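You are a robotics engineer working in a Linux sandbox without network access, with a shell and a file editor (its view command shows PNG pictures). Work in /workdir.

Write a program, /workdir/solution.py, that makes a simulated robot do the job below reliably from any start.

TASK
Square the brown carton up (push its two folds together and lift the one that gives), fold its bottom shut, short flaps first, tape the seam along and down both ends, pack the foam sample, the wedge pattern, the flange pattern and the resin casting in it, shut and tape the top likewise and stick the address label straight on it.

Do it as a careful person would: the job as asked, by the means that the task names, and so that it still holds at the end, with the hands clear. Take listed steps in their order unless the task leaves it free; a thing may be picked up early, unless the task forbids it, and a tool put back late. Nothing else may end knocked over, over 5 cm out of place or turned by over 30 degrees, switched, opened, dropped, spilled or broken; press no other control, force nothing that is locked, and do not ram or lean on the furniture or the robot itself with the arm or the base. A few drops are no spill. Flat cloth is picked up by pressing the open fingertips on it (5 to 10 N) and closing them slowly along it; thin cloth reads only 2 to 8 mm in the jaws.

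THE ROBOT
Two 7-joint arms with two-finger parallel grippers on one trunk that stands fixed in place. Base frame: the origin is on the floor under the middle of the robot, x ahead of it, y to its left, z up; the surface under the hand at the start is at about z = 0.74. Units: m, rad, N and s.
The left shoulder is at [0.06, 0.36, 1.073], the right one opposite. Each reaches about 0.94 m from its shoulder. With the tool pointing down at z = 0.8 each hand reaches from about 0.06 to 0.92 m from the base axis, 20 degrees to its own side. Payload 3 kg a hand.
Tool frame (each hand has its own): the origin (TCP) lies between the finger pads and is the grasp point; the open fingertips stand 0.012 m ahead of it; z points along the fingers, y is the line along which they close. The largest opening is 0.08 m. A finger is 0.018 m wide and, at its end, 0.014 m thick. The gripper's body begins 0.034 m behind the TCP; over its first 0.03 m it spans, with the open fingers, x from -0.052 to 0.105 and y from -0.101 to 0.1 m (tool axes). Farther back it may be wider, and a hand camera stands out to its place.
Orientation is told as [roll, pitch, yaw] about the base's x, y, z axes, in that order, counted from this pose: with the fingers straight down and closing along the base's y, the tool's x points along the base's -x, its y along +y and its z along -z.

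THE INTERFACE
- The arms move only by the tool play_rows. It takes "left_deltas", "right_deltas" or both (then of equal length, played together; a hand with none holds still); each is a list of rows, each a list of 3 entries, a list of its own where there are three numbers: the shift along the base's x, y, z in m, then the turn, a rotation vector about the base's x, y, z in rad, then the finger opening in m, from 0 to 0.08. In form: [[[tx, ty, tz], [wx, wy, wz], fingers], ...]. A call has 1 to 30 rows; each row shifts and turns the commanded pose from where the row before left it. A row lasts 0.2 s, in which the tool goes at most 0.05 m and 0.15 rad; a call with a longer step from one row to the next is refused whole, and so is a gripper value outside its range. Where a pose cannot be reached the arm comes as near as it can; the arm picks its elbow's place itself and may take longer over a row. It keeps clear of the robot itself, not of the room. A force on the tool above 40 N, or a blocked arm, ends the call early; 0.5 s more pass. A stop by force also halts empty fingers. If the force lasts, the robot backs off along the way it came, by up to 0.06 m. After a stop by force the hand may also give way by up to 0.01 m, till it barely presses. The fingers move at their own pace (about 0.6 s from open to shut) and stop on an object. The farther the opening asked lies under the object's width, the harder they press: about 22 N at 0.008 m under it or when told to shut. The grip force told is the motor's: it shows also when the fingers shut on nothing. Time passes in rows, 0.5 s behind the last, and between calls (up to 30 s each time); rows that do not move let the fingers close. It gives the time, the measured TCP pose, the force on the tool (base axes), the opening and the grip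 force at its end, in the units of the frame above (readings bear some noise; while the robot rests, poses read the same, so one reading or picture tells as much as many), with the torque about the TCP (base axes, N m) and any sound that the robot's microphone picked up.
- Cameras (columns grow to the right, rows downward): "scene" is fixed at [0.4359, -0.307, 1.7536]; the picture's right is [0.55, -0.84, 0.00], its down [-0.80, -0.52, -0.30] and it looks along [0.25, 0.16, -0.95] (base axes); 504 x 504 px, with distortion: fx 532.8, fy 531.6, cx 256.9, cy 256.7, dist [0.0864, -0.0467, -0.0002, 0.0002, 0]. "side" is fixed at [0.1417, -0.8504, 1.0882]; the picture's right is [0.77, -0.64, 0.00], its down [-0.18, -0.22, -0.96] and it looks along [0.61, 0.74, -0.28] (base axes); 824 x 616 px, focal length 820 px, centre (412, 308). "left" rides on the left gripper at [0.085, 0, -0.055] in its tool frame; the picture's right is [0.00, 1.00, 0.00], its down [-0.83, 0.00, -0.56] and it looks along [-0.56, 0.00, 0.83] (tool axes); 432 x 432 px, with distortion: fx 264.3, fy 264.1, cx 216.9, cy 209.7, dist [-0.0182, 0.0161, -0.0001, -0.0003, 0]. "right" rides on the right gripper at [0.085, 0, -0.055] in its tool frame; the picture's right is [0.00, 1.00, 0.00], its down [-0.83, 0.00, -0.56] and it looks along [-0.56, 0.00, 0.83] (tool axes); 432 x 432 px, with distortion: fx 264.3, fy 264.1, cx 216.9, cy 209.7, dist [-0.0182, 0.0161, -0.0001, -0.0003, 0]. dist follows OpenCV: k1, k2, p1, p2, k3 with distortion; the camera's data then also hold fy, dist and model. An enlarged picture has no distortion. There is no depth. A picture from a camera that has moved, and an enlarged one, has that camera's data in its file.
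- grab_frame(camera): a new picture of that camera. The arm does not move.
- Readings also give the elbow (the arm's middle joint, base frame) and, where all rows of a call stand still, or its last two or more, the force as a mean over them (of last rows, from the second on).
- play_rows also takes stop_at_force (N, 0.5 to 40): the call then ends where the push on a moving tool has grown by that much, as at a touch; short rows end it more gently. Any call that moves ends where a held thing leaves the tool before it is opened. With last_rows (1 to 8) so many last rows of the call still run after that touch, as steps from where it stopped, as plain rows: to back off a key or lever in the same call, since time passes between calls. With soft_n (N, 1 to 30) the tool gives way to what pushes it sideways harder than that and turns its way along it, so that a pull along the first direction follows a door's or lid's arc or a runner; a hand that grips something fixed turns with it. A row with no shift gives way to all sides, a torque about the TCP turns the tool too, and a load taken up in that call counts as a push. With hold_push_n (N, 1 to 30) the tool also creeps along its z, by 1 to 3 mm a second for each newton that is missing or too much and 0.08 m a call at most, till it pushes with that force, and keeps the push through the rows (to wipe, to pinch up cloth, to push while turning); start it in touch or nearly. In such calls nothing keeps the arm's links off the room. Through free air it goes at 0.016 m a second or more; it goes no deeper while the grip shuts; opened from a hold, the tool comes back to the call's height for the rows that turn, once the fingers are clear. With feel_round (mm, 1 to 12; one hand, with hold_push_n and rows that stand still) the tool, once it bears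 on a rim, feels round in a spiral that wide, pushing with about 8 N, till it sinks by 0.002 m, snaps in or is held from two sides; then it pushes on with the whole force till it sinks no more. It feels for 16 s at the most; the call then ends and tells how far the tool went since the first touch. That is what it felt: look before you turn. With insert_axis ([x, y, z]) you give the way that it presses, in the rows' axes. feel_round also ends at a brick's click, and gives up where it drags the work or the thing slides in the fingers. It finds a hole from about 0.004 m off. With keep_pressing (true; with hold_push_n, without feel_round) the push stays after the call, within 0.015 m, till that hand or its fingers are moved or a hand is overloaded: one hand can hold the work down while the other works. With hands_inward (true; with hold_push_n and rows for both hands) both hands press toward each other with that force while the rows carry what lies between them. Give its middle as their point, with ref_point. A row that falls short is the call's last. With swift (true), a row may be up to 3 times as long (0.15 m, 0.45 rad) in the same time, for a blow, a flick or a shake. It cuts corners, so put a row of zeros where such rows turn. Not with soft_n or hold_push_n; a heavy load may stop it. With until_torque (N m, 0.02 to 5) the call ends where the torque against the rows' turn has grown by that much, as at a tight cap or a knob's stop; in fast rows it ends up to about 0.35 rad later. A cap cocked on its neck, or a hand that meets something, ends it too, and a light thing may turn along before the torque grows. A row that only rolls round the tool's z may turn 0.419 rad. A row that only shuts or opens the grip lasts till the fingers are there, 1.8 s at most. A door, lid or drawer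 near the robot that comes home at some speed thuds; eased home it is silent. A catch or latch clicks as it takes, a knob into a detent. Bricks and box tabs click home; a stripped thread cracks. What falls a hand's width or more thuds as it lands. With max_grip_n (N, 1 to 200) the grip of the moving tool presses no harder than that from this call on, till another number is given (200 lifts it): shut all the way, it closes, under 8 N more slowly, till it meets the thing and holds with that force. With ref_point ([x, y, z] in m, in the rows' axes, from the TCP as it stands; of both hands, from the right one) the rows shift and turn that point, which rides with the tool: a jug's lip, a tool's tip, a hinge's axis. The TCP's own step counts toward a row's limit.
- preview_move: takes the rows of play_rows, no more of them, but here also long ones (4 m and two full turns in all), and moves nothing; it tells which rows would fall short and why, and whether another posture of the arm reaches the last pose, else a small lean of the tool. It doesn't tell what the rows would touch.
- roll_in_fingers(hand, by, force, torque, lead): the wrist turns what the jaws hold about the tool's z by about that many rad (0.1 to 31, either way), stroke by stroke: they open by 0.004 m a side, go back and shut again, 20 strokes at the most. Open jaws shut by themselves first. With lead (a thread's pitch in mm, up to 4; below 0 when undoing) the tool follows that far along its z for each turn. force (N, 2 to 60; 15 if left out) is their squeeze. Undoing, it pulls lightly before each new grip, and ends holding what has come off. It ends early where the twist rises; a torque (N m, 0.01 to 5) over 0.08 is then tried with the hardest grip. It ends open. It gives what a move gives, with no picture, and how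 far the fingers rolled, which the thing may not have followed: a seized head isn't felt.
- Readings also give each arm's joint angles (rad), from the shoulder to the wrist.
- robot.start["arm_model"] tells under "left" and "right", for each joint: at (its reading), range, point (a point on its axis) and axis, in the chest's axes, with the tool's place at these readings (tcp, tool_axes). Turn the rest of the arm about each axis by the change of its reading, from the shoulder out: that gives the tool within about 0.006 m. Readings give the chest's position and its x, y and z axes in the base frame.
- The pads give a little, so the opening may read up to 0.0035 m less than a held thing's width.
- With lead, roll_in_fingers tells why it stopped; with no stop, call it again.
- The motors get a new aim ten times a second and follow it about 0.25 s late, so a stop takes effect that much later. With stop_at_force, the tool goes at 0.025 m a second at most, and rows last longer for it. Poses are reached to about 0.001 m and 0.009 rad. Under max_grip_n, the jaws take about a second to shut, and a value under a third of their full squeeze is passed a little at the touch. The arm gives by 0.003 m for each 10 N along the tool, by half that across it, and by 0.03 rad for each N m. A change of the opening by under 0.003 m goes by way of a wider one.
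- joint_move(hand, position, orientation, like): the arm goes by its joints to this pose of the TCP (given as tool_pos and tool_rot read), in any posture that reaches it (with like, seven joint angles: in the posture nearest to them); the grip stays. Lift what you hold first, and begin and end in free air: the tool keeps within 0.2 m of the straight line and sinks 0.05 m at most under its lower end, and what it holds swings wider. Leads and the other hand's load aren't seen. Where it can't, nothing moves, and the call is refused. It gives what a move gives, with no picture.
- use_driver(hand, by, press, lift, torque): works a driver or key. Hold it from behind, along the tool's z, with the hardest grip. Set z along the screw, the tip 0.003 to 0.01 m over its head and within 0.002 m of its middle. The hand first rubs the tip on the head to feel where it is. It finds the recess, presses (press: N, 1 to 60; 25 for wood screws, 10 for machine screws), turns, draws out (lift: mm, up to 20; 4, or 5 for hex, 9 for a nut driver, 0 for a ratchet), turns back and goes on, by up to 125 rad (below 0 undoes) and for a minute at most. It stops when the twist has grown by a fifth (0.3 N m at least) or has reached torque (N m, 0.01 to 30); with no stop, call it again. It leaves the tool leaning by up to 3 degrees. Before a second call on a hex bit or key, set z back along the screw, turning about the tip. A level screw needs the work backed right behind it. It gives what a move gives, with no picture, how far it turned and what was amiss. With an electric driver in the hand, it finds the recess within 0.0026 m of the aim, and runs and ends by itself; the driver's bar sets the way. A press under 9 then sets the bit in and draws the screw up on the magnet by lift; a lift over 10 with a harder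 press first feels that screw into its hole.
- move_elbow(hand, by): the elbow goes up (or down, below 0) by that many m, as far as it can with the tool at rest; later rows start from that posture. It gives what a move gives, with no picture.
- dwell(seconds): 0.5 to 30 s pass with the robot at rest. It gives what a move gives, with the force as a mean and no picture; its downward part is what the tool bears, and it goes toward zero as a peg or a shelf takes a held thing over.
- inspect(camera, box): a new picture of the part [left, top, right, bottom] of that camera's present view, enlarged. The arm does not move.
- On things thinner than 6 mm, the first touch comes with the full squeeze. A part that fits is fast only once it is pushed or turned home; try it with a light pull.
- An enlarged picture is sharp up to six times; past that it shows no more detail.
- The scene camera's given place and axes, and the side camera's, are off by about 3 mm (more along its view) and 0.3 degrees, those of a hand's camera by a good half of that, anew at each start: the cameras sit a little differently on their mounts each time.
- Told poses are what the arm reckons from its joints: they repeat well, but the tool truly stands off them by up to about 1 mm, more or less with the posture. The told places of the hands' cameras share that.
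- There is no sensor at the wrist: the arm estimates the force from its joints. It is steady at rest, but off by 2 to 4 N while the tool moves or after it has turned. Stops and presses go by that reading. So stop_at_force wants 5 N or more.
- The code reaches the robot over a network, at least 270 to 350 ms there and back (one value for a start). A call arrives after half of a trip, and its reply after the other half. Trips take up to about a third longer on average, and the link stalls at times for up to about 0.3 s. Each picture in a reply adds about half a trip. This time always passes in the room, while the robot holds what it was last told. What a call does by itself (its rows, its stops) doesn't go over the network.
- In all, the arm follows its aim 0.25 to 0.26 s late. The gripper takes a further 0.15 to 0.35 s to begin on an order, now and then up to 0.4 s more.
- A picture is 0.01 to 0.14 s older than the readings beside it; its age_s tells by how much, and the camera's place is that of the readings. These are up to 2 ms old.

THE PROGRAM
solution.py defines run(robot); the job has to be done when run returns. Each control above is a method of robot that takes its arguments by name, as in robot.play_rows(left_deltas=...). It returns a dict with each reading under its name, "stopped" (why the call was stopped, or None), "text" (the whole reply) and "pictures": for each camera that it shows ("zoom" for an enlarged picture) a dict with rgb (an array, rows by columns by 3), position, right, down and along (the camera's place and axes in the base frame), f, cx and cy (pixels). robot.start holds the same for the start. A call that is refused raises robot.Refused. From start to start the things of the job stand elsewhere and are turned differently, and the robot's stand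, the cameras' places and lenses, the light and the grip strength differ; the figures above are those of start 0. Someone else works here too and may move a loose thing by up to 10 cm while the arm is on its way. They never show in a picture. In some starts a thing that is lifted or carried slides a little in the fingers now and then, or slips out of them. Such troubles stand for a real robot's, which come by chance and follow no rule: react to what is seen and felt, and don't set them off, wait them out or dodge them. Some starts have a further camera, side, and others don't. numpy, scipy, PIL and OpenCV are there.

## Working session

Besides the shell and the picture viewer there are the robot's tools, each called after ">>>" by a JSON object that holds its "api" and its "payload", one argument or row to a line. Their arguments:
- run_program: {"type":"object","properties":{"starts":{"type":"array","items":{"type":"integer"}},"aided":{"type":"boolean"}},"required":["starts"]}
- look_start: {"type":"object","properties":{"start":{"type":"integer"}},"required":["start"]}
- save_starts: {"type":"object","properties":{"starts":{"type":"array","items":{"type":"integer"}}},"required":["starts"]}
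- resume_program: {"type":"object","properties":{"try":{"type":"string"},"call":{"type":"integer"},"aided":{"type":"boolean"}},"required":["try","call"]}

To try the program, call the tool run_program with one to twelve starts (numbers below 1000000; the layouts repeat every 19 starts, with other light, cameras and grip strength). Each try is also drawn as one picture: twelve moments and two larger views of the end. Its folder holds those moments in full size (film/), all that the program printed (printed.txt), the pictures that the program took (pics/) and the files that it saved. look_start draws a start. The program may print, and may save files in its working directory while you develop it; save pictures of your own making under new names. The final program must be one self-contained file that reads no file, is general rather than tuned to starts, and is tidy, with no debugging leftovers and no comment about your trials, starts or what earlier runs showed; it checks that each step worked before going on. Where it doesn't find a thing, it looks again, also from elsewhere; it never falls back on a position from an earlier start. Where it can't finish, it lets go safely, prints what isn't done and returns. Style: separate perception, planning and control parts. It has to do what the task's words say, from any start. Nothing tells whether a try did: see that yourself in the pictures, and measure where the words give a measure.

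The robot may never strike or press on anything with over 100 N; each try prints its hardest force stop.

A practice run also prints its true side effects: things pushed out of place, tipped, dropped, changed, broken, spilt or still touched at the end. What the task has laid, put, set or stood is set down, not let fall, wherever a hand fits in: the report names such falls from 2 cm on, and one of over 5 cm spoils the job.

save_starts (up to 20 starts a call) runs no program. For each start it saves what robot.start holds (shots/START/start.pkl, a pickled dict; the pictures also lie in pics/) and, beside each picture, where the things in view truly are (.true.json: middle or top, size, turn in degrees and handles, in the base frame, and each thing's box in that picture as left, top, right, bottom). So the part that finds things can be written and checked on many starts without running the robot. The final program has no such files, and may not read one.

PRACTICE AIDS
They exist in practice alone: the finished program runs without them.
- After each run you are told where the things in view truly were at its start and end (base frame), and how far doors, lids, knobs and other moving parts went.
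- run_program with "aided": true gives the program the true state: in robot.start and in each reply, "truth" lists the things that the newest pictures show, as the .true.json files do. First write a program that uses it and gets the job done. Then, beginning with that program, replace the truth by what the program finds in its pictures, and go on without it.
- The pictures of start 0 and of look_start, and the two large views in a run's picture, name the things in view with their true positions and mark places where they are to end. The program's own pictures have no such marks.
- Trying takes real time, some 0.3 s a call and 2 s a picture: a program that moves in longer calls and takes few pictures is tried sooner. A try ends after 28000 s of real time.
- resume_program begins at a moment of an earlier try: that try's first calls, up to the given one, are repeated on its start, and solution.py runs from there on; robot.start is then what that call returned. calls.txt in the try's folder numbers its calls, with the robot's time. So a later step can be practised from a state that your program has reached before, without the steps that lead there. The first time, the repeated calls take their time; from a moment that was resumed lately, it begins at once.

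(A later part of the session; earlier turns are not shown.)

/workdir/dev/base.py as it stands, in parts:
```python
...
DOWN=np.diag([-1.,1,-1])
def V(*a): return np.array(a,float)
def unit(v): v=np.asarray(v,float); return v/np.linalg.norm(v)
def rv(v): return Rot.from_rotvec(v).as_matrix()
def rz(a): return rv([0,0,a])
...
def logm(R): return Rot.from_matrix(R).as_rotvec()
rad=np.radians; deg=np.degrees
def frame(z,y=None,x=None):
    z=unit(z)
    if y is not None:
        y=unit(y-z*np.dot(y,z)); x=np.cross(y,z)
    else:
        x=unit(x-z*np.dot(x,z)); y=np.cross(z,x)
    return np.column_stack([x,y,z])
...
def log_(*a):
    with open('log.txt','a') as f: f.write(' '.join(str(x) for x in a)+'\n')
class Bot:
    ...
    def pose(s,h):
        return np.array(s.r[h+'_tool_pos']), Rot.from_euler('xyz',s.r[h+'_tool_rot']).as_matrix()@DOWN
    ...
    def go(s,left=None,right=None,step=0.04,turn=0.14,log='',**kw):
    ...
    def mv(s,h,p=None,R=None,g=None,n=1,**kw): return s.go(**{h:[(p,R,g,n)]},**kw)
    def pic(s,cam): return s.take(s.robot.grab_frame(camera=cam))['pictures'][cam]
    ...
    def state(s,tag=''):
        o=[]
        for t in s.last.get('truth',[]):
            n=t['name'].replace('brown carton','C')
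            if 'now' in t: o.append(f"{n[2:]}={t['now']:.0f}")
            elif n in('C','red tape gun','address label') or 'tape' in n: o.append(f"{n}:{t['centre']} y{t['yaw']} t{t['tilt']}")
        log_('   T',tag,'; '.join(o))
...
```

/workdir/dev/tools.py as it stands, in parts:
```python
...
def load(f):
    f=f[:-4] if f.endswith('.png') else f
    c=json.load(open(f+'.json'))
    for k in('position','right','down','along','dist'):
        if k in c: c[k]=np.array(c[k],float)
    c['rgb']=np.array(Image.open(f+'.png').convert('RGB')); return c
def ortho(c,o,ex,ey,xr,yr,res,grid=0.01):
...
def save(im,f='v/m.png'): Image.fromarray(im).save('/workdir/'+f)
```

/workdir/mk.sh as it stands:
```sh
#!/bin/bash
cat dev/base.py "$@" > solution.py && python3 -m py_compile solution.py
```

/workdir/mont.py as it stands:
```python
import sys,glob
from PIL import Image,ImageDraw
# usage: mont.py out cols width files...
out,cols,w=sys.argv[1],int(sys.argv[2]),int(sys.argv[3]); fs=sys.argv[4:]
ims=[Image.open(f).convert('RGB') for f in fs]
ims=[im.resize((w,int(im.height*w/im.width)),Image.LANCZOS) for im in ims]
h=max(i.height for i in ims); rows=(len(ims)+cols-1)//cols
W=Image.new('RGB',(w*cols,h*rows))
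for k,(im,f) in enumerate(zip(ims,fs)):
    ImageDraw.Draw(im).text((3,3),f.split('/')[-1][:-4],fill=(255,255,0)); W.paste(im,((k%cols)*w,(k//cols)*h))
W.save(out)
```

View /workdir/v/m.png

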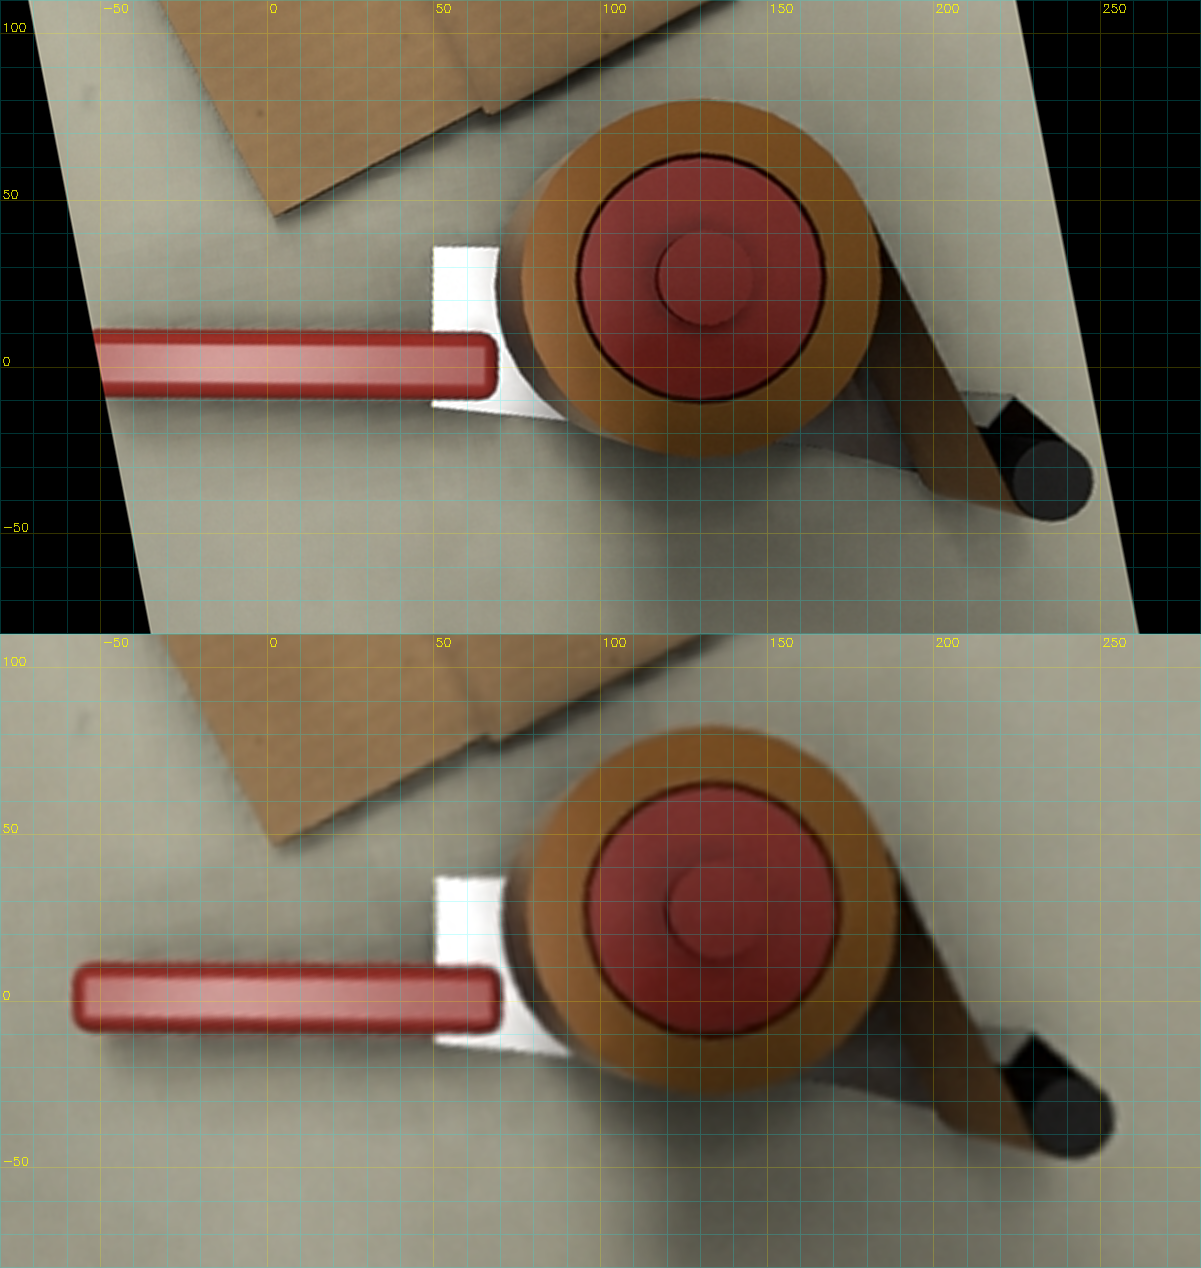

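View /workdir/runs/004_start0/pics/011_side.png

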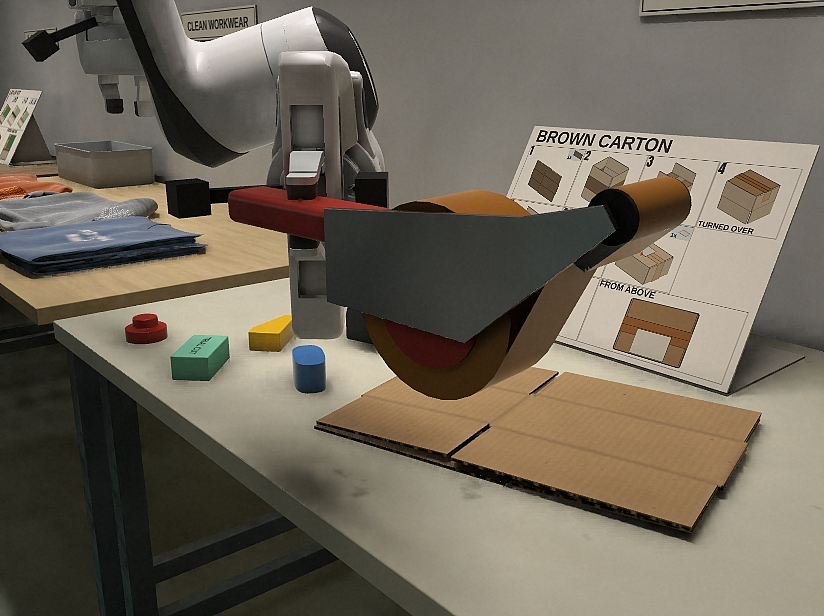

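```bash
cd /workdir
python3 - <<'E'
import sys; sys.path.insert(0,'dev')
from tools import *
T=[]
for i in range(19):
    c=load(f'shots/{i}/pics/000_scene')
    im=ortho(c,V(0,0,0.74),V(0,-1,0),V(1,0,0),(-0.5,0.85),(0.25,1.25),0.0035,grid=0.1)
    cv2.putText(im,str(i),(350,270),0,0.7,(255,0,0),2); T.append(im)
T.append(T[0]*0)
save(np.vstack([np.hstack(T[k*5:k*5+5]) for k in range(4)]))
E
```

```text
(no output)
```

View /workdir/v/m.png

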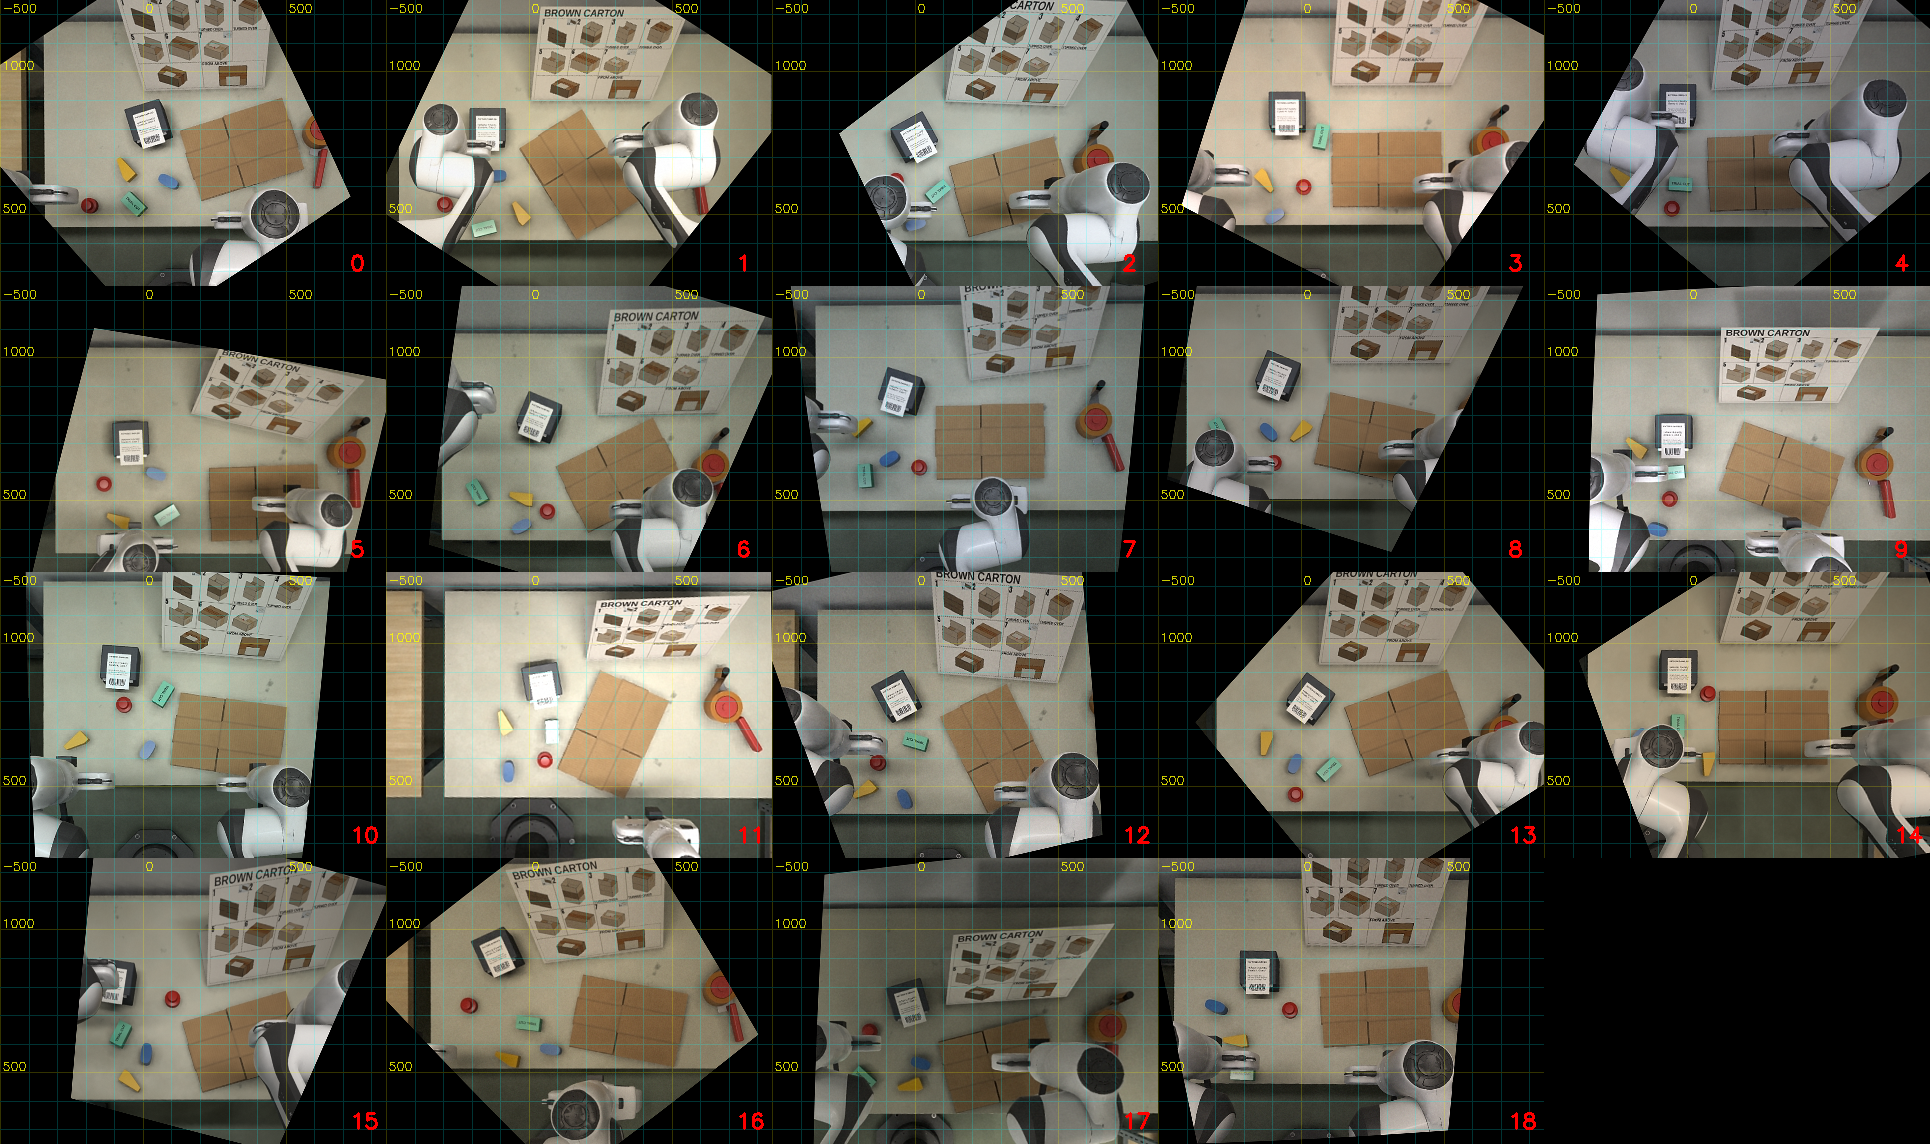

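```bash
cd /workdir; cat >> dev/base.py <<'E'
def _rod(a,t):
    K=np.array([[0,-a[2],a[1]],[a[2],0,-a[0]],[-a[1],a[0],0]]); return np.eye(3)+np.sin(t)*K+(1-np.cos(t))*K@K
class Kin:
    def __init__(s,m):
        s.at=np.array(m['at']); s.lo,s.hi=np.array(m['range']).T; s.pt=np.array(m['point'])+[0,0,1.0731]
        s.ax=np.array([unit(a) for a in m['axis']]); s.tcp=np.array(m['tcp'])+[0,0,1.0731]; s.R0=np.array(m['tool_axes']).T
    def fk(s,q):
        R=np.eye(3); t=np.zeros(3); P=[];A=[]
        for i in range(7):
            P.append(R@s.pt[i]+t); A.append(R@s.ax[i]); Ri=_rod(s.ax[i],q[i]-s.at[i])
            t=t+R@(s.pt[i]-Ri@s.pt[i]); R=R@Ri
        return R@s.tcp+t,R@s.R0,np.array(P),np.array(A)
    def ik(s,p,R,q,it=60,pull=0.05):
        q=np.array(q,float); mid=(s.lo+s.hi)/2; half=(s.hi-s.lo)/2
        for k in range(it):
            p0,R0,P,A=s.fk(q); e=np.r_[p-p0,0.3*logm(R@R0.T)]
            if np.linalg.norm(e)<2e-4 and k>2: break
            J=np.vstack([np.cross(A,p0-P).T,0.3*A.T]); x=(q-mid)/half
            Wi=np.ones(7)
            for _ in range(3):
                Jp=(J*Wi).T@np.linalg.inv((J*Wi)@J.T+4e-4*np.eye(6)); dq=Jp@e-(np.eye(7)-Jp@J)@(Wi*pull*x**5)
                bad=((q+dq>s.hi)|(q+dq<s.lo))&(Wi>0)
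                if not bad.any(): break
                Wi[bad]=0
            q=np.clip(q+dq*min(1,0.25/np.abs(dq).max()),s.lo,s.hi)
        p0,R0,P,A=s.fk(q)
        return q,np.linalg.norm(p-p0),np.linalg.norm(logm(R@R0.T))
    def path(s,q,way,n=12):
        p,R=s.fk(q)[:2]; out=[]
        for p2,R2 in way:
            dv=logm(R2@R.T); worst=0
            for k in range(1,n+1):
                q,e,a=s.ik(p+(p2-p)*k/n,rv(dv*k/n)@R,q,it=20); worst=max(worst,e+0.3*a)
            out.append((q,worst)); p,R=p2,R2
        return out
E
cat >> dev/tools.py <<'E'
import pickle
def start(i): return pickle.load(open(f'/workdir/shots/{i}/start.pkl','rb'))
_S=start(0); KIN={h:Kin(_S['arm_model'][h]) for h in('left','right')}
def chk(h,way,q=None):
    k=KIN[h]; r=k.path(k.at if q is None else q,way)
    for (q,w),(p,R) in zip(r,way):
        P=k.fk(q)[2]; print(h,p,'q',np.round(q,2),'err %.3f'%w,'elbow',np.round(P[3],2),'wrist',np.round(P[4],2))
    return q
E
cat > dev/e2.py <<'E'
def gun_pose(roller,phi,tilt,ug=0.057):
    """tool pose with the gun upright; t=tool z azimuth phi; tilt = forward tilt from the natural pose"""
    t=V(np.cos(phi),np.sin(phi),0); Z=V(0,0,1); fwd=np.cross(t,Z)
    al=rad(40)-tilt
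    u=-Z*np.cos(al)+fwd*np.sin(al); v=np.cross(-t,u)
    R=np.column_stack([-u,v,t]); return roller-u*(0.2355-ug)+v*0.034,R
def square(b):
    C=b.truth['brown carton']; c=V(*C['centre'][:2],0.74); y=rad(C['yaw']); a=V(np.cos(y),np.sin(y),0); bb=V(-a[1],a[0],0); Z=V(0,0,1)
    tl=rad(35); RL=frame(-Z*np.cos(tl)+a*np.sin(tl),y=bb)
    if RL[:,0]@a>0: RL=frame(RL[:,2],y=-bb)
    RR=frame(-Z,y=bb)
    if RR[:,0]@a<0: RR=frame(-Z,y=-bb)
    tipL=c-a*0.11+Z*0.001  # lower edge of the finger end
    pL=tipL-RL@V(0.009,0,0.012)
    pR=c+a*(0.27+0.009+0.012)+Z*0.015
    b.go(left=[(pL-a*0.012+Z*0.1,RL,0.05),(pL-a*0.012+Z*0.02,)],right=[(pR+Z*0.1,RR,0.05),(pR+Z*0.02,)])
    b.go(left=[(pL-a*0.012,)],right=[(pR,)],step=0.005)
    b.mv('left',pL,step=0.004)
    b.pic('side'); b.state()
    b.mv('right',pR-a*0.035,step=0.003,stop_at_force=8,log='touch')
    p0=b.pose('right')[0]; log_('touch a',(p0-c)@a)
    arc=lambda th:p0+a*0.16*(np.cos(rad(th))-np.cos(rad(2)))+Z*0.16*(np.sin(rad(th))-np.sin(rad(2)))
    b.go(right=[(arc(t),) for t in range(4,21,2)]); b.pic('side'); b.state()
    for T in(90,):
        b.go(right=[(arc(t),) for t in range(25,T+1,5)]); b.pic('side'); b.state()
    b.go(right=[(arc(t)+a*0.002,) for t in range(85,39,-5)]); b.pic('side'); b.state('back from 90')
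    b.go(right=[(arc(t),) for t in range(45,116,5)]); b.pic('side'); b.state('115')
    b.go(right=[(arc(t)+a*0.002,) for t in range(110,49,-5)]); b.pic('side'); b.state('back')
    b.robot.dwell(seconds=3); b.pic('side'); b.state('later')
def gun(b):
    b.mv('right',V(0.55,-0.5,1.0)); b.pic('right'); G=b.truth['red tape gun']; log_(G)
    y=rad(G['yaw']); u=V(np.cos(y),np.sin(y),0); Z=V(0,0,1)
    H=V(*G['handles'][0])+u*0.057; R=rz(y)@DOWN
    b.go(right=[(H+Z*0.1,R,0.045),(H+Z*0.03,R)])
    b.mv('right',H,step=0.01)
    b.mv('right',g=0.0,n=4)
    b.mv('right',H+Z*0.05,step=0.01); b.pic('side'); b.state()
    b.mv('right',H+Z*0.2,step=0.02)
    C=b.truth['brown carton']; c=V(*C['centre'][:2],0.74)
    S=V(c[0]+0.07,c[1]-0.16,0.765)
    p,R=gun_pose(S+Z*0.1,rad(80),0)
    RL=frame(V(0.3,-0.5,-0.8),y=V(0,1,0)); pL=c+V(0,0.03,0.024)
    b.go(right=[(p,R)],left=[(pL+Z*0.04,RL,0.0)],turn=0.1); b.pic('side'); b.state()
    b.mv('left',pL-Z*0.02,stop_at_force=10,step=0.005)
    b.mv('right',p-Z*0.08)
    b.mv('right',p-Z*0.12,stop_at_force=5,step=0.003); b.pic('side'); b.state()
    p=b.pose('right')[0]; pull=-np.cross(R[:,2],Z)
    for k in range(1,4):
        b.mv('right',p+pull*0.04*k,step=0.008); 
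    b.pic('side'); b.pic('scene'); b.state()
    b.mv('right',p+pull*0.14+Z*0.04,step=0.008); b.pic('side'); b.state(); log_(b.last['truth'])
def run(robot):
    t0=time.time(); b=Bot(robot); x=b.truth['brown carton']['centre'][0]
    log_(t0)
    (square if x<0.67 else gun)(b)
    log_('wall',time.time()-t0)
E
python3 - <<'E'
import sys; sys.path.insert(0,'dev')
from tools import *
exec(open('dev/e2.py').read())
chk('right',[(V(0.68,-0.62,0.77),rz(0.35)@DOWN),(V(0.68,-0.62,0.97),rz(0.35)@DOWN),gun_pose(V(0.767,-0.34,0.865),rad(80),0),gun_pose(V(0.767,-0.34,0.765),rad(80),0),gun_pose(V(0.63,-0.32,0.765),rad(80),0)])
chk('left',[(V(0.697,-0.15,0.764),frame(V(0.3,-0.5,-0.8),y=V(0,1,0)))])
a=V(0,-1,0);Z=V(0,0,1);tl=rad(35)
chk('left',[(V(0.65,-0.11,0.76),frame(-Z*np.cos(tl)+a*np.sin(tl),y=V(1,0,0)))])
chk('right',[(V(0.65,-0.51,0.76),frame(-Z,y=V(-1,0,0))),(V(0.65,-0.27,0.9),frame(-Z,y=V(-1,0,0)))])
print(frame(-Z*np.cos(tl)+a*np.sin(tl),y=V(1,0,0)),frame(-Z,y=V(-1,0,0)))
E
./mk.sh dev/e2.py
```

```text
right [ 0.68 -0.62  0.77] q [-0.31  0.81 -0.1   1.68  0.12  0.66 -0.82] err 0.000 elbow [ 0.33 -0.45  1.23] wrist [ 0.6  -0.58  0.98]
right [ 0.68 -0.62  0.97] q [-0.28  0.48 -0.13  1.67  0.07  1.   -0.79] err 0.000 elbow [ 0.27 -0.43  1.32] wrist [ 0.6  -0.58  1.18]
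right [ 0.6797 -0.3246  1.0236] q [-0.44  0.51  0.17  1.89  1.43  1.59  0.06] err 0.000 elbow [ 0.27 -0.44  1.31] wrist [ 0.58 -0.52  1.09]
right [ 0.6797 -0.3246  0.9236] q [-0.43  0.71  0.17  1.82  1.4   1.56 -0.07] err 0.000 elbow [ 0.31 -0.46  1.26] wrist [ 0.59 -0.52  1.  ]
right [ 0.5427 -0.3046  0.9236] q [-0.49  0.44  0.16  2.3   1.39  1.57 -0.29] err 0.000 elbow [ 0.25 -0.45  1.32] wrist [ 0.47 -0.5   1.  ]
left [ 0.697 -0.15   0.764] q [0.45 1.16 0.31 1.31 0.17 0.13 0.24] err 0.000 elbow [0.34 0.2  1.13] wrist [ 0.56 -0.03  0.89]
left [ 0.65 -0.11  0.76] q [ 0.15  1.11  0.58  1.51  0.14  0.36 -1.32] err 0.000 elbow [0.36 0.27 1.15] wrist [0.56 0.03 0.92]
right [ 0.65 -0.51  0.76] q [-0.23  0.69 -0.02  1.95  0.02  0.5  -1.83] err 0.000 elbow [ 0.32 -0.42  1.26] wrist [ 0.57 -0.49  0.97]
right [ 0.65 -0.27  0.9 ] q [ 0.11  0.37  0.04  2.04 -0.02  0.73 -1.41] err 0.000 elbow [ 0.25 -0.34  1.34] wrist [ 0.56 -0.28  1.11]
[[ 0.      1.      0.    ]
 [ 0.8192  0.     -0.5736]
 [-0.5736  0.     -0.8192]] [[ 0. -1. -0.]
 [-1.  0. -0.]
 [ 0.  0. -1.]]
```

```bash
cd /workdir; python3 - <<'E'
import sys; sys.path.insert(0,'dev')
from tools import *
c=load('runs/004_start0/pics/009_side'); R=rz(rad(-40))@DOWN; p=V(0.399,-0.4998,0.9594)
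i1=ortho(c,p,-R[:,0],-R[:,2],(-0.12,0.08),(-0.03,0.17),0.0003)
c=load('shots/0/pics/000_side'); R=DOWN; p=V(0.4643,-0.3669,1.0667)
i2=ortho(c,p,-R[:,1],-R[:,2],(-0.13,0.13),(-0.03,0.17),0.0003)
save(np.hstack([i1,i2]))
E
```

```text
(no output)
```

View /workdir/v/m.png

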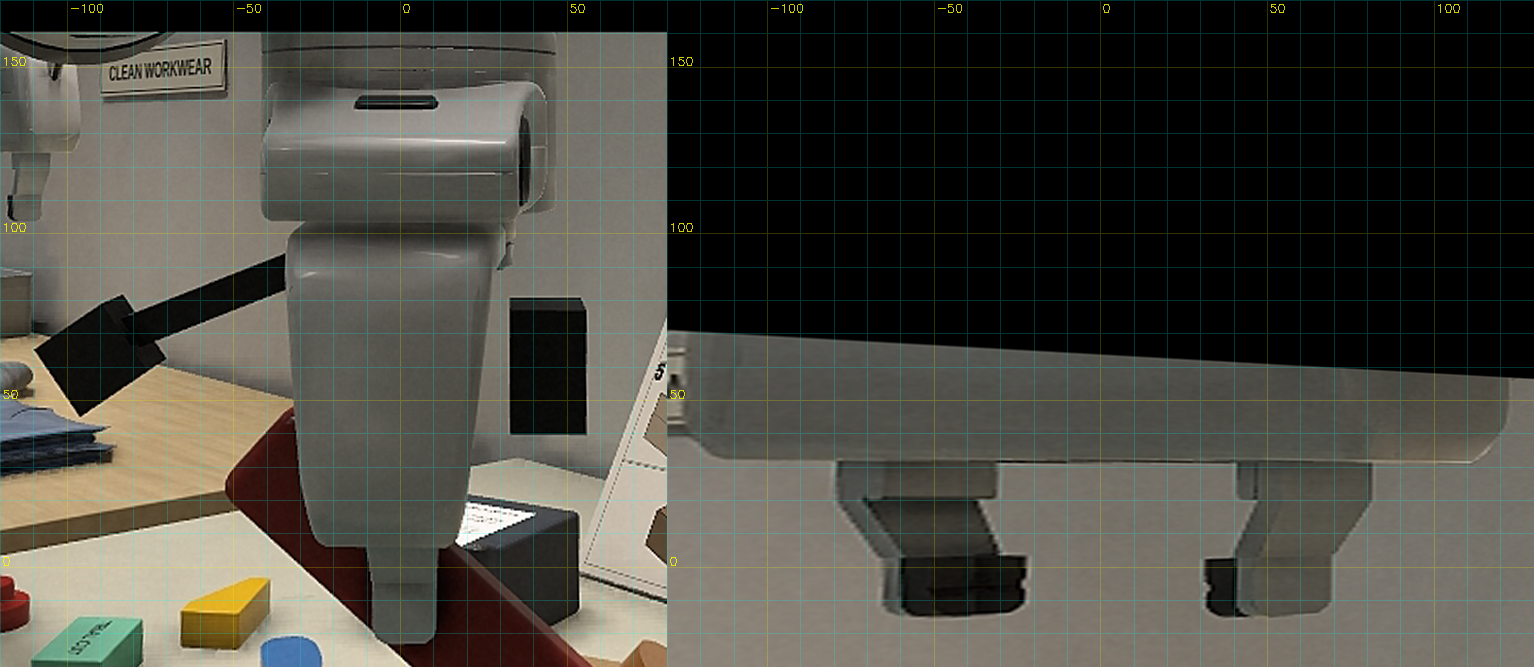

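```bash
cd /workdir; python3 - <<'E'
s=open('dev/e2.py').read()
s=s.replace("tl=rad(35); RL","tl=rad(22); RL")
a=s.index("    for T in(90,):"); e=s.index("def gun(b)")
s=s[:a]+'''    def lp(th):
        f=np.clip((th-45)/70,0,1); tl=rad(22+44*f); h=0.001+0.075*f
        R=frame(-Z*np.cos(tl)+a*np.sin(tl),y=RL[:,1])
        tip=c-a*0.11+Z*h+a*(min(h/np.tan(rad(th))-0.002,0.008) if th>45 else 0)
        if th<=45: return pL,RL
        return tip-R@V(-0.009*f+0.009*(1-f),0,0.012),R
    def sweep(T): 
        b.go(right=[(arc(t),) for t in T],left=[lp(t) for t in T]); b.pic('side'); b.state(str(T[-1]))
    sweep(list(range(25,66,5)))
    b.go(right=[(arc(t)+a*0.002,) for t in range(60,19,-5)]); b.pic('side'); b.state('back from 65')
    b.go(right=[(arc(t),) for t in range(25,66,5)])
    sweep(list(range(70,91,5)))
    sweep(list(range(95,116,5)))
    b.go(right=[(arc(t)+a*0.002,) for t in range(110,39,-5)]); b.pic('side'); b.state('back')
    b.robot.dwell(seconds=3); b.pic('side'); b.state('later')
'''+s[e:]
open('dev/e2.py','w').write(s)
E
./mk.sh dev/e2.py
```

```text
(no output)
```

>>> {"api": "run_program", "payload": {
  "starts": [3,7],
  "aided": true
}}

```text
start 3: the program ran to its end; ended at 38 s after 20 calls; force stops 0; side effects: none; picture: runs/005_start3/film.png
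truly, at the start (base frame, m): brown carton middle [0.65, -0.22, 0.742], turned -90.0 degrees; foam sample middle [0.761, -0.072, 0.755], turned -11.0 degrees; brown carton inside top [0.608, -0.22, 0.823], turned -90.0 degrees; wedge pattern middle [0.612, 0.115, 0.753], turned -134.0 degrees; flange pattern middle [0.59, -0.012, 0.755], turned 66.0 degrees; resin casting middle [0.489, 0.086, 0.757], turned 122.0 degrees; address label middle [0.805, 0.04, 0.815], turned -90.0 degrees; brown carton back bottom flap middle [0.561, -0.38, 0.751], turned to 0.0 degrees (shut 90.0, open 0.0); brown carton right bottom flap middle [0.565, -0.41, 0.745], turned to -0.0 degrees (shut 90.0, open 0.0); brown carton back wall middle [0.65, -0.38, 0.751], turned to 178.0 degrees (shut 90.0, open 0.0); brown carton right wall middle [0.65, -0.41, 0.745], turned to 2.0 degrees (shut 90.0, open 0.0); brown carton front bottom flap middle [0.561, -0.22, 0.742], turned to 0.0 degrees (shut 90.0, open 0.0); brown carton left bottom flap middle [0.565, -0.19, 0.748], turned to 0.0 degrees (shut 90.0, open 0.0); brown carton back top flap middle [0.739, -0.38, 0.751], turned to 0.0 degrees (shut 90.0, open 0.0); brown carton right top flap middle [0.735, -0.41, 0.745], turned to -0.0 degrees (shut 90.0, open 0.0); brown carton left wall middle [0.65, -0.19, 0.748], turned to 2.0 degrees (shut 90.0, open 0.0)
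truly, at the end (base frame, m): brown carton middle [0.651, -0.229, 0.742], turned -90.0 degrees; foam sample middle [0.761, -0.072, 0.755], turned -11.0 degrees; brown carton inside top [0.608, -0.229, 0.823], turned -90.0 degrees; wedge pattern middle [0.612, 0.115, 0.753], turned -134.0 degrees; flange pattern middle [0.59, -0.012, 0.755], turned 66.0 degrees; resin casting middle [0.489, 0.086, 0.757], turned 122.0 degrees; address label middle [0.805, 0.04, 0.815], turned -90.0 degrees; brown carton right wall middle [0.649, -0.42, 0.745], turned to 2.0 degrees (shut 90.0, open 0.0); brown carton back wall middle [0.65, -0.389, 0.751], turned to 178.0 degrees (shut 90.0, open 0.0); brown carton right bottom flap middle [0.564, -0.419, 0.745], turned to -0.0 degrees (shut 90.0, open 0.0); brown carton right top flap middle [0.734, -0.42, 0.745], turned to -0.0 degrees (shut 90.0, open 0.0); brown carton left wall middle [0.651, -0.199, 0.748], turned to 2.0 degrees (shut 90.0, open 0.0); brown carton back bottom flap middle [0.561, -0.389, 0.751], turned to 0.0 degrees (shut 90.0, open 0.0); brown carton back top flap middle [0.738, -0.39, 0.751], turned to 0.0 degrees (shut 90.0, open 0.0); brown carton left bottom flap middle [0.566, -0.199, 0.748], turned to 0.0 degrees (shut 90.0, open 0.0); brown carton left top flap middle [0.736, -0.2, 0.748], turned to 0.0 degrees (shut 90.0, open 0.0)
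truly, parts that move: brown carton back bottom flap turns from 90 (shut) to 0 (open) degrees: 0 at the start, 0 to 0 on the way, 0 at the end; brown carton right bottom flap turns from 90 (shut) to 0 (open) degrees: -0 at the start, -0 to -0 on the way, -0 at the end; brown carton back wall turns from 90 (shut) to 0 (open) degrees: 178 at the start, 178 to 178 on the way, 178 at the end; brown carton right wall turns from 90 (shut) to 0 (open) degrees: 2 at the start, 2 to 2 on the way, 2 at the end; brown carton front bottom flap turns from 90 (shut) to 0 (open) degrees: 0 at the start, 0 to 0 on the way, 0 at the end; brown carton left bottom flap turns from 90 (shut) to 0 (open) degrees: 0 at the start, 0 to 0 on the way, 0 at the end; brown carton back top flap turns from 90 (shut) to 0 (open) degrees: 0 at the start, 0 to 0 on the way, 0 at the end; brown carton right top flap turns from 90 (shut) to 0 (open) degrees: -0 at the start, -0 to -0 on the way, -0 at the end

start 7: the program ran to its end; ended at 38 s after 21 calls; force stops 0; side effects: parcel left is still touched; tape gun is still touched; picture: runs/005_start7/film.png
truly, at the start (base frame, m): brown carton middle [0.697, -0.18, 0.742], turned -89.0 degrees; foam sample middle [0.58, 0.17, 0.755], turned -175.0 degrees; brown carton inside top [0.655, -0.18, 0.823], turned -89.0 degrees; wedge pattern middle [0.756, 0.189, 0.753], turned -46.0 degrees; flange pattern middle [0.609, -0.014, 0.755], turned -12.0 degrees; resin casting middle [0.638, 0.085, 0.757], turned 122.0 degrees; address label middle [0.832, 0.046, 0.815], turned -108.0 degrees; brown carton front bottom flap middle [0.609, -0.181, 0.742], turned to 0.0 degrees (shut 90.0, open 0.0); brown carton back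 bottom flap middle [0.61, -0.341, 0.751], turned to 0.0 degrees (shut 90.0, open 0.0); brown carton left bottom flap middle [0.612, -0.151, 0.748], turned to 0.0 degrees (shut 90.0, open 0.0); brown carton right bottom flap middle [0.614, -0.371, 0.745], turned to -0.0 degrees (shut 90.0, open 0.0); brown carton back wall middle [0.699, -0.34, 0.751], turned to 178.0 degrees (shut 90.0, open 0.0); brown carton left wall middle [0.697, -0.15, 0.748], turned to 2.0 degrees (shut 90.0, open 0.0); label feeder middle [0.856, 0.038, 0.777], turned -108.0 degrees; brown carton left top flap middle [0.782, -0.149, 0.748], turned to 0.0 degrees (shut 90.0, open 0.0); brown carton front top flap middle [0.786, -0.179, 0.742], turned to 0.0 degrees (shut 90.0, open 0.0)
truly, at the end (base frame, m): brown carton middle [0.697, -0.18, 0.742], turned -89.0 degrees; foam sample middle [0.58, 0.17, 0.755], turned -175.0 degrees; wedge pattern middle [0.756, 0.189, 0.753], turned -46.0 degrees; flange pattern middle [0.609, -0.014, 0.755], turned -12.0 degrees; resin casting middle [0.638, 0.085, 0.757], turned 122.0 degrees; address label middle [0.832, 0.046, 0.815], turned -108.0 degrees; brown carton left wall middle [0.697, -0.149, 0.748], turned to 2.0 degrees (shut 90.0, open 0.0); red tape gun middle [0.578, -0.307, 0.945], turned -10.0 degrees; brown carton left top flap middle [0.782, -0.148, 0.748], turned to 0.0 degrees (shut 90.0, open 0.0); brown carton left bottom flap middle [0.612, -0.15, 0.748], turned to 0.0 degrees (shut 90.0, open 0.0); brown carton front top flap middle [0.786, -0.178, 0.742], turned to 0.1 degrees (shut 90.0, open 0.0); brown carton front bottom flap middle [0.608, -0.181, 0.742], turned to 0.1 degrees (shut 90.0, open 0.0); brown carton back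 wall middle [0.699, -0.339, 0.751], turned to 178.0 degrees (shut 90.0, open 0.0); brown carton back top flap middle [0.788, -0.338, 0.751], turned to 0.4 degrees (shut 90.0, open 0.0); brown carton back bottom flap middle [0.61, -0.34, 0.751], turned to 0.0 degrees (shut 90.0, open 0.0); brown carton right bottom flap middle [0.614, -0.371, 0.745], turned to -0.0 degrees (shut 90.0, open 0.0)
truly, parts that move: brown carton front bottom flap turns from 90 (shut) to 0 (open) degrees: 0 at the start, 0 to 0.1 on the way, 0.1 at the end; brown carton back bottom flap turns from 90 (shut) to 0 (open) degrees: 0 at the start, 0 to 0 on the way, 0 at the end; brown carton left bottom flap turns from 90 (shut) to 0 (open) degrees: 0 at the start, 0 to 0 on the way, 0 at the end; brown carton right bottom flap turns from 90 (shut) to 0 (open) degrees: -0 at the start, -0 to -0 on the way, -0 at the end; brown carton back wall turns from 90 (shut) to 0 (open) degrees: 178 at the start, 178 to 178 on the way, 178 at the end; brown carton left wall turns from 90 (shut) to 0 (open) degrees: 2 at the start, 2 to 2 on the way, 2 at the end; brown carton left top flap turns from 90 (shut) to 0 (open) degrees: 0 at the start, 0 to 0 on the way, 0 at the end; brown carton front top flap turns from 90 (shut) to 0 (open) degrees: 0 at the start, 0 to 0.1 on the way, 0.1 at the end
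```

```bash
cd /workdir; for d in $(ls -d runs/* | tail -2); do echo $d; cat $d/log.txt | cut -c1-250; done; d=$(ls -d runs/* | tail -2); python3 mont.py v/m.png 4 480 $(for x in $d; do ls $x/pics/*side.png | grep -v 000_; done)
```

```text
runs/005_start3
1798001740.700868
[3.6]  l p[ 0.6506 -0.1021  0.7762] err[ 0.6    -0.2506  0.7023] 0.000 F[-4.2 -1.5  4.4] M[ 0.35 -0.42 -0.34] w0.05 g0.0 
[3.6]  r p[ 0.65   -0.5116  0.7754] err[ 0.  -0.6  0.4] 0.004 F[1.3 2.2 1.4] M[-0.14  0.02  0.15] w0.05 g0.1 
[5.3]  l p[ 0.6507 -0.1018  0.7568] err[0.7    0.0494 1.3023] 0.002 F[-2.8 -0.4  8.7] M[ 0.26 -0.43 -0.34] w0.05 g0.0 
[5.3]  r p[ 0.6497 -0.5117  0.7551] err[-0.3 -0.7  0.1] 0.003 F[1.  2.1 1.8] M[-0.16  0.08  0.09] w0.05 g0.0 
[6.7]  l p[ 0.6505 -0.1134  0.7573] err[0.5    0.4494 1.8023] 0.002 F[-2.4  2.   8.6] M[ 0.22 -0.44 -0.26] w0.05 g0.3 
   T  C:[0.65, -0.23, 0.742] y-90.0 t0; address label:[0.805, 0.04, 0.815] y-90.0 t0; left wall=2; right wall=2; left bottom flap=0; back wall=178; left top flap=0; right bottom flap=-0; right top flap=-0; front bottom flap=0; front top flap=0
[8.8] touch r p[ 0.6494 -0.5084  0.7554] err[ -0.6 -32.4   0.4] 0.003 F[-0.9 -1.9 -2.1] M[ 0.2  -0.16  0.04] w0.05 g0.1 STOP stopped in row 4 (right hand): the force on the tool changed by as much as was asked; the commanded pose now lies on the row'
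   > stopped in row 4 (right hand): the force on the tool changed by as much as was asked; the commanded pose now lies on the row's line, as far along as the tool got
touch a 0.2884
[11.5]  r p[ 0.6497 -0.4984  0.8044] err[ 0.3     0.4483 -0.1393] 0.000 F[ 0.2 -1.4 -1.8] M[ 0.14 -0.11 -0.01] w0.05 g0.0 
   T  C:[0.65, -0.229, 0.742] y-90.0 t0; address label:[0.805, 0.04, 0.815] y-90.0 t0; left wall=2; right wall=2; left bottom flap=0; back wall=178; left top flap=0; right bottom flap=-0; right top flap=-0; front bottom flap=0; front top flap=0
[15.4]  l p[ 0.6501 -0.1135  0.7761] err[0.1    0.8668 1.6017] 0.004 F[-3.1  0.1  3.4] M[ 0.15 -0.4  -0.2 ] w0.05 g0.0 
[15.4]  r p[ 0.649 -0.417  0.895] err[-0.4    -0.8836  0.1747] 0.000 F[-0.3 -0.5 -1.3] M[ 0.03 -0.21  0.06] w0.05 g0.1 
   T 65 C:[0.651, -0.229, 0.742] y-90.0 t0; address label:[0.805, 0.04, 0.815] y-90.0 t0; left wall=2; left bottom flap=0; left top flap=0; back wall=178; front bottom flap=0; right wall=2; front top flap=0; back bottom flap=0; back top flap=0
[19.3]  r p[ 0.6498 -0.5004  0.8039] err[ 0.4     0.4483 -0.6393] 0.000 F[ 0.3 -2.6  1.1] M[ 0.18 -0.08  0.14] w0.05 g0.0 
   T back from 65 C:[0.651, -0.229, 0.742] y-90.0 t0; address label:[0.805, 0.04, 0.815] y-90.0 t0; left wall=2; right wall=2; left bottom flap=0; back wall=178; left top flap=0; right top flap=-0; right bottom flap=-0; front bottom flap=0; front top
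[22.5]  r p[ 0.6491 -0.4158  0.8948] err[-0.3     0.3164 -0.0253] 0.003 F[ 0.9 -1.8 -1.7] M[ 0.17 -0.06 -0.03] w0.05 g0.1 
[25.1]  l p[ 0.6498 -0.0971  0.7961] err[-0.2     0.0261  1.1962] 0.002 F[-2.9 -0.4  3.6] M[ 0.42 -0.21 -0.1 ] w0.05 g0.0 
[25.1]  r p[ 0.6494 -0.3487  0.9096] err[ 0.     -0.2025 -0.2161] 0.002 F[ 1.  -1.3  0.8] M[ 0.17 -0.06  0.09] w0.05 g0.2 
   T 90 C:[0.651, -0.229, 0.742] y-90.0 t0; address label:[0.805, 0.04, 0.815] y-90.0 t0; left wall=2; left bottom flap=0; left top flap=0; back wall=178; front bottom flap=0; front top flap=0; right wall=2; back bottom flap=0; back top flap=0
[28.2]  l p[ 0.6508 -0.057   0.8143] err[0.8    0.9374 1.6411] 0.007 F[-3.2 -0.3  4.2] M[ 0.52 -0.12 -0.13] w0.05 g0.0 
[28.2]  r p[ 0.6494 -0.2813  0.8944] err[ 0.     -0.4215 -0.4253] 0.002 F[ 0.4 -1.3 -0.6] M[ 0.1  -0.13  0.06] w0.05 g0.1 
   T 115 C:[0.651, -0.229, 0.742] y-90.0 t0; address label:[0.805, 0.04, 0.815] y-90.0 t0; left wall=2; left bottom flap=0; left top flap=0; back wall=178; front bottom flap=0; front top flap=0; back bottom flap=0; back top flap=0; right wall=2
[32.6]  r p[ 0.6492 -0.4737  0.8523] err[-0.2    -0.6354 -0.3621] 0.002 F[-0.3  0.  -0.5] M[ 0.08 -0.18  0.11] w0.05 g0.1 
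   T back C:[0.651, -0.229, 0.742] y-90.0 t0; address label:[0.805, 0.04, 0.815] y-90.0 t0; right wall=2; back wall=178; right bottom flap=-0; right top flap=-0; left wall=2; back bottom flap=0; back top flap=0; left bottom flap=0; left top flap=0
   T later C:[0.651, -0.229, 0.742] y-90.0 t0; address label:[0.805, 0.04, 0.815] y-90.0 t0; right wall=2; back wall=178; right bottom flap=-0; right top flap=-0; left wall=2; back bottom flap=0; back top flap=0; left bottom flap=0; left top flap=0
wall 106.5941834449768
runs/005_start7
1798001740.4786742
[2.1]  r p[ 0.5502 -0.5004  1.0007] err[ 0.2 -0.4  0.7] 0.003 F[ 0.3 -0.5  0.4] M[-0.07  0.08  0.21] w0.0799 g0.1 
{'name': 'red tape gun', 'centre': [0.729, -0.633, 0.769], 'size': [0.307, 0.125, 0.058], 'yaw': 21.0, 'tilt': 0, 'foot_top_z': [0.74, 0.798], 'handles': [[0.648, -0.682, 0.769]]}
[5.5]  r p[ 0.7016 -0.6624  0.7999] err[ 0.3859 -0.827   0.9   ] 0.004 F[-1.9  1.2  1.4] M[-0.41 -0.16 -0.05] w0.045 g0.1 
[7.0]  r p[ 0.7015 -0.6625  0.7696] err[ 0.2859 -0.927   0.6   ] 0.004 F[-1.4 -0.1  0.4] M[-0.14 -0.08  0.37] w0.045 g0.0 
[9.3]  r p[ 0.7013 -0.6623  0.7694] err[ 0.0859 -0.727   0.4   ] 0.002 F[-3.3  1.6  4.7] M[-0.54  0.1   0.31] w0.022 g32.6 
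[11.2]  r p[ 0.7007 -0.6624  0.8193] err[-0.5141 -0.827   0.3   ] 0.005 F[-1.4  0.8 -3.7] M[-0.32  0.06  0.12] w0.022 g32.7 
   T  C:[0.697, -0.18, 0.742] y-89.0 t0; address label:[0.832, 0.046, 0.815] y-108.0 t0; red tape gun:[0.728, -0.633, 0.819] y21.0 t0; right wall=2; right bottom flap=-0; back wall=178; back bottom flap=0; back top flap=0; left wall=2
[14.3]  r p[ 0.7009 -0.6626  0.9693] err[-0.3141 -1.027   0.3   ] 0.005 F[-1.7  0.3 -4.6] M[-0.17 -0.14  0.17] w0.022 g33.1 
[19.4]  l p[ 0.6972 -0.1497  0.8032] err[ 0.2  0.3 -0.8] 0.004 F[-1.6 -2.5  1.3] M[ 0.14 -0.01  0.23] w0.0 g24.7 
[19.4]  r p[ 0.6808 -0.3264  1.024 ] err[ 1.1446 -1.8012  0.4063] 0.005 F[ 4.2  0.9 -3.9] M[0.26 0.27 0.51] w0.022 g32.8 
   T  C:[0.697, -0.18, 0.742] y-89.0 t0; address label:[0.832, 0.046, 0.815] y-108.0 t0; left wall=2; red tape gun:[0.716, -0.331, 1.007] y-10.0 t90; left top flap=0; left bottom flap=0; front top flap=0; front bottom flap=0; back wall=178; back top 
[23.0]  l p[ 0.6983 -0.15    0.7686] err[ 1.3  0.  24.6] 0.004 F[1.5 2.6 2.9] M[-0.15  0.07 -0.01] w0.0 g24.4 STOP stopped in row 10 (left hand): the force on the tool changed by as much as was asked; the commanded pose now lies on the row's line, as
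   > stopped in row 10 (left hand): the force on the tool changed by as much as was asked; the commanded pose now lies on the row's line, as far along as the tool got
[24.4]  r p[ 0.6806 -0.3258  0.9442] err[ 0.9446 -1.2012  0.6063] 0.005 F[ 5.4  1.5 -5.6] M[0.23 0.1  0.6 ] w0.022 g32.9 
[27.3]  r p[ 0.6806 -0.3262  0.9214] err[ 0.9446 -1.6012 17.8063] 0.007 F[-0.2 -0.3 -0.9] M[ 0.13 -0.11 -0.05] w0.022 g33.4 STOP stopped in row 10 (right hand): the force on the tool changed by as much as was asked; the commanded pose now lies on the
   > stopped in row 10 (right hand): the force on the tool changed by as much as was asked; the commanded pose now lies on the row's line, as far along as the tool got
   T  C:[0.697, -0.18, 0.742] y-89.0 t0; address label:[0.832, 0.046, 0.815] y-108.0 t0; left wall=2; red tape gun:[0.716, -0.332, 0.905] y-10.0 t90; left top flap=0; left bottom flap=0; front top flap=0; front bottom flap=0; back wall=178; right wal
[29.9]  r p[ 0.6408 -0.3191  0.9218] err[-0.4077  0.1541  0.4   ] 0.000 F[ 0.2 -0.2  0.4] M[-0.05 -0.23 -0.01] w0.022 g33.2 
[31.8]  r p[ 0.6017 -0.3122  0.9221] err[-0.1154  0.1081  0.7   ] 0.005 F[-0.1  0.8  0.3] M[ 0.31 -0.28 -0.02] w0.022 g33.4 
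[33.8]  r p[ 0.5617 -0.3051  0.9219] err[-0.7231  0.2622  0.5   ] 0.006 F[-0.5  0.9  0.9] M[ 0.17 -0.23 -0.03] w0.022 g32.8 
   T  C:[0.697, -0.18, 0.742] y-89.0 t0; address label:[0.832, 0.046, 0.815] y-108.0 t0; left wall=2; red tape gun:[0.598, -0.311, 0.906] y-10.0 t90; left top flap=0; left bottom flap=0; front top flap=0; front bottom flap=0; back bottom flap=0; back
[36.9]  r p[ 0.5418 -0.3012  0.9612] err[-0.9269  0.6893 -0.2   ] 0.009 F[-0.3  1.4 -2.9] M[ 0.21  0.2  -0.06] w0.022 g33.3 
   T  C:[0.697, -0.18, 0.742] y-89.0 t0; address label:[0.832, 0.046, 0.815] y-108.0 t0; left wall=2; red tape gun:[0.578, -0.307, 0.945] y-10.0 t90; left top flap=0; left bottom flap=0; front top flap=0; front bottom flap=0; back wall=178; back top 
[{'name': 'brown carton', 'centre': [0.697, -0.18, 0.742], 'size': [0.22, 0.096, 0.004], 'yaw': -89.0, 'tilt': 0, 'foot_top_z': [0.74, 0.743]}, {'name': 'foam sample', 'centre': [0.58, 0.17, 0.755], 'size': [0.08, 0.045, 0.03], 'yaw': -175.0, 'tilt':
wall 140.56681871414185
```

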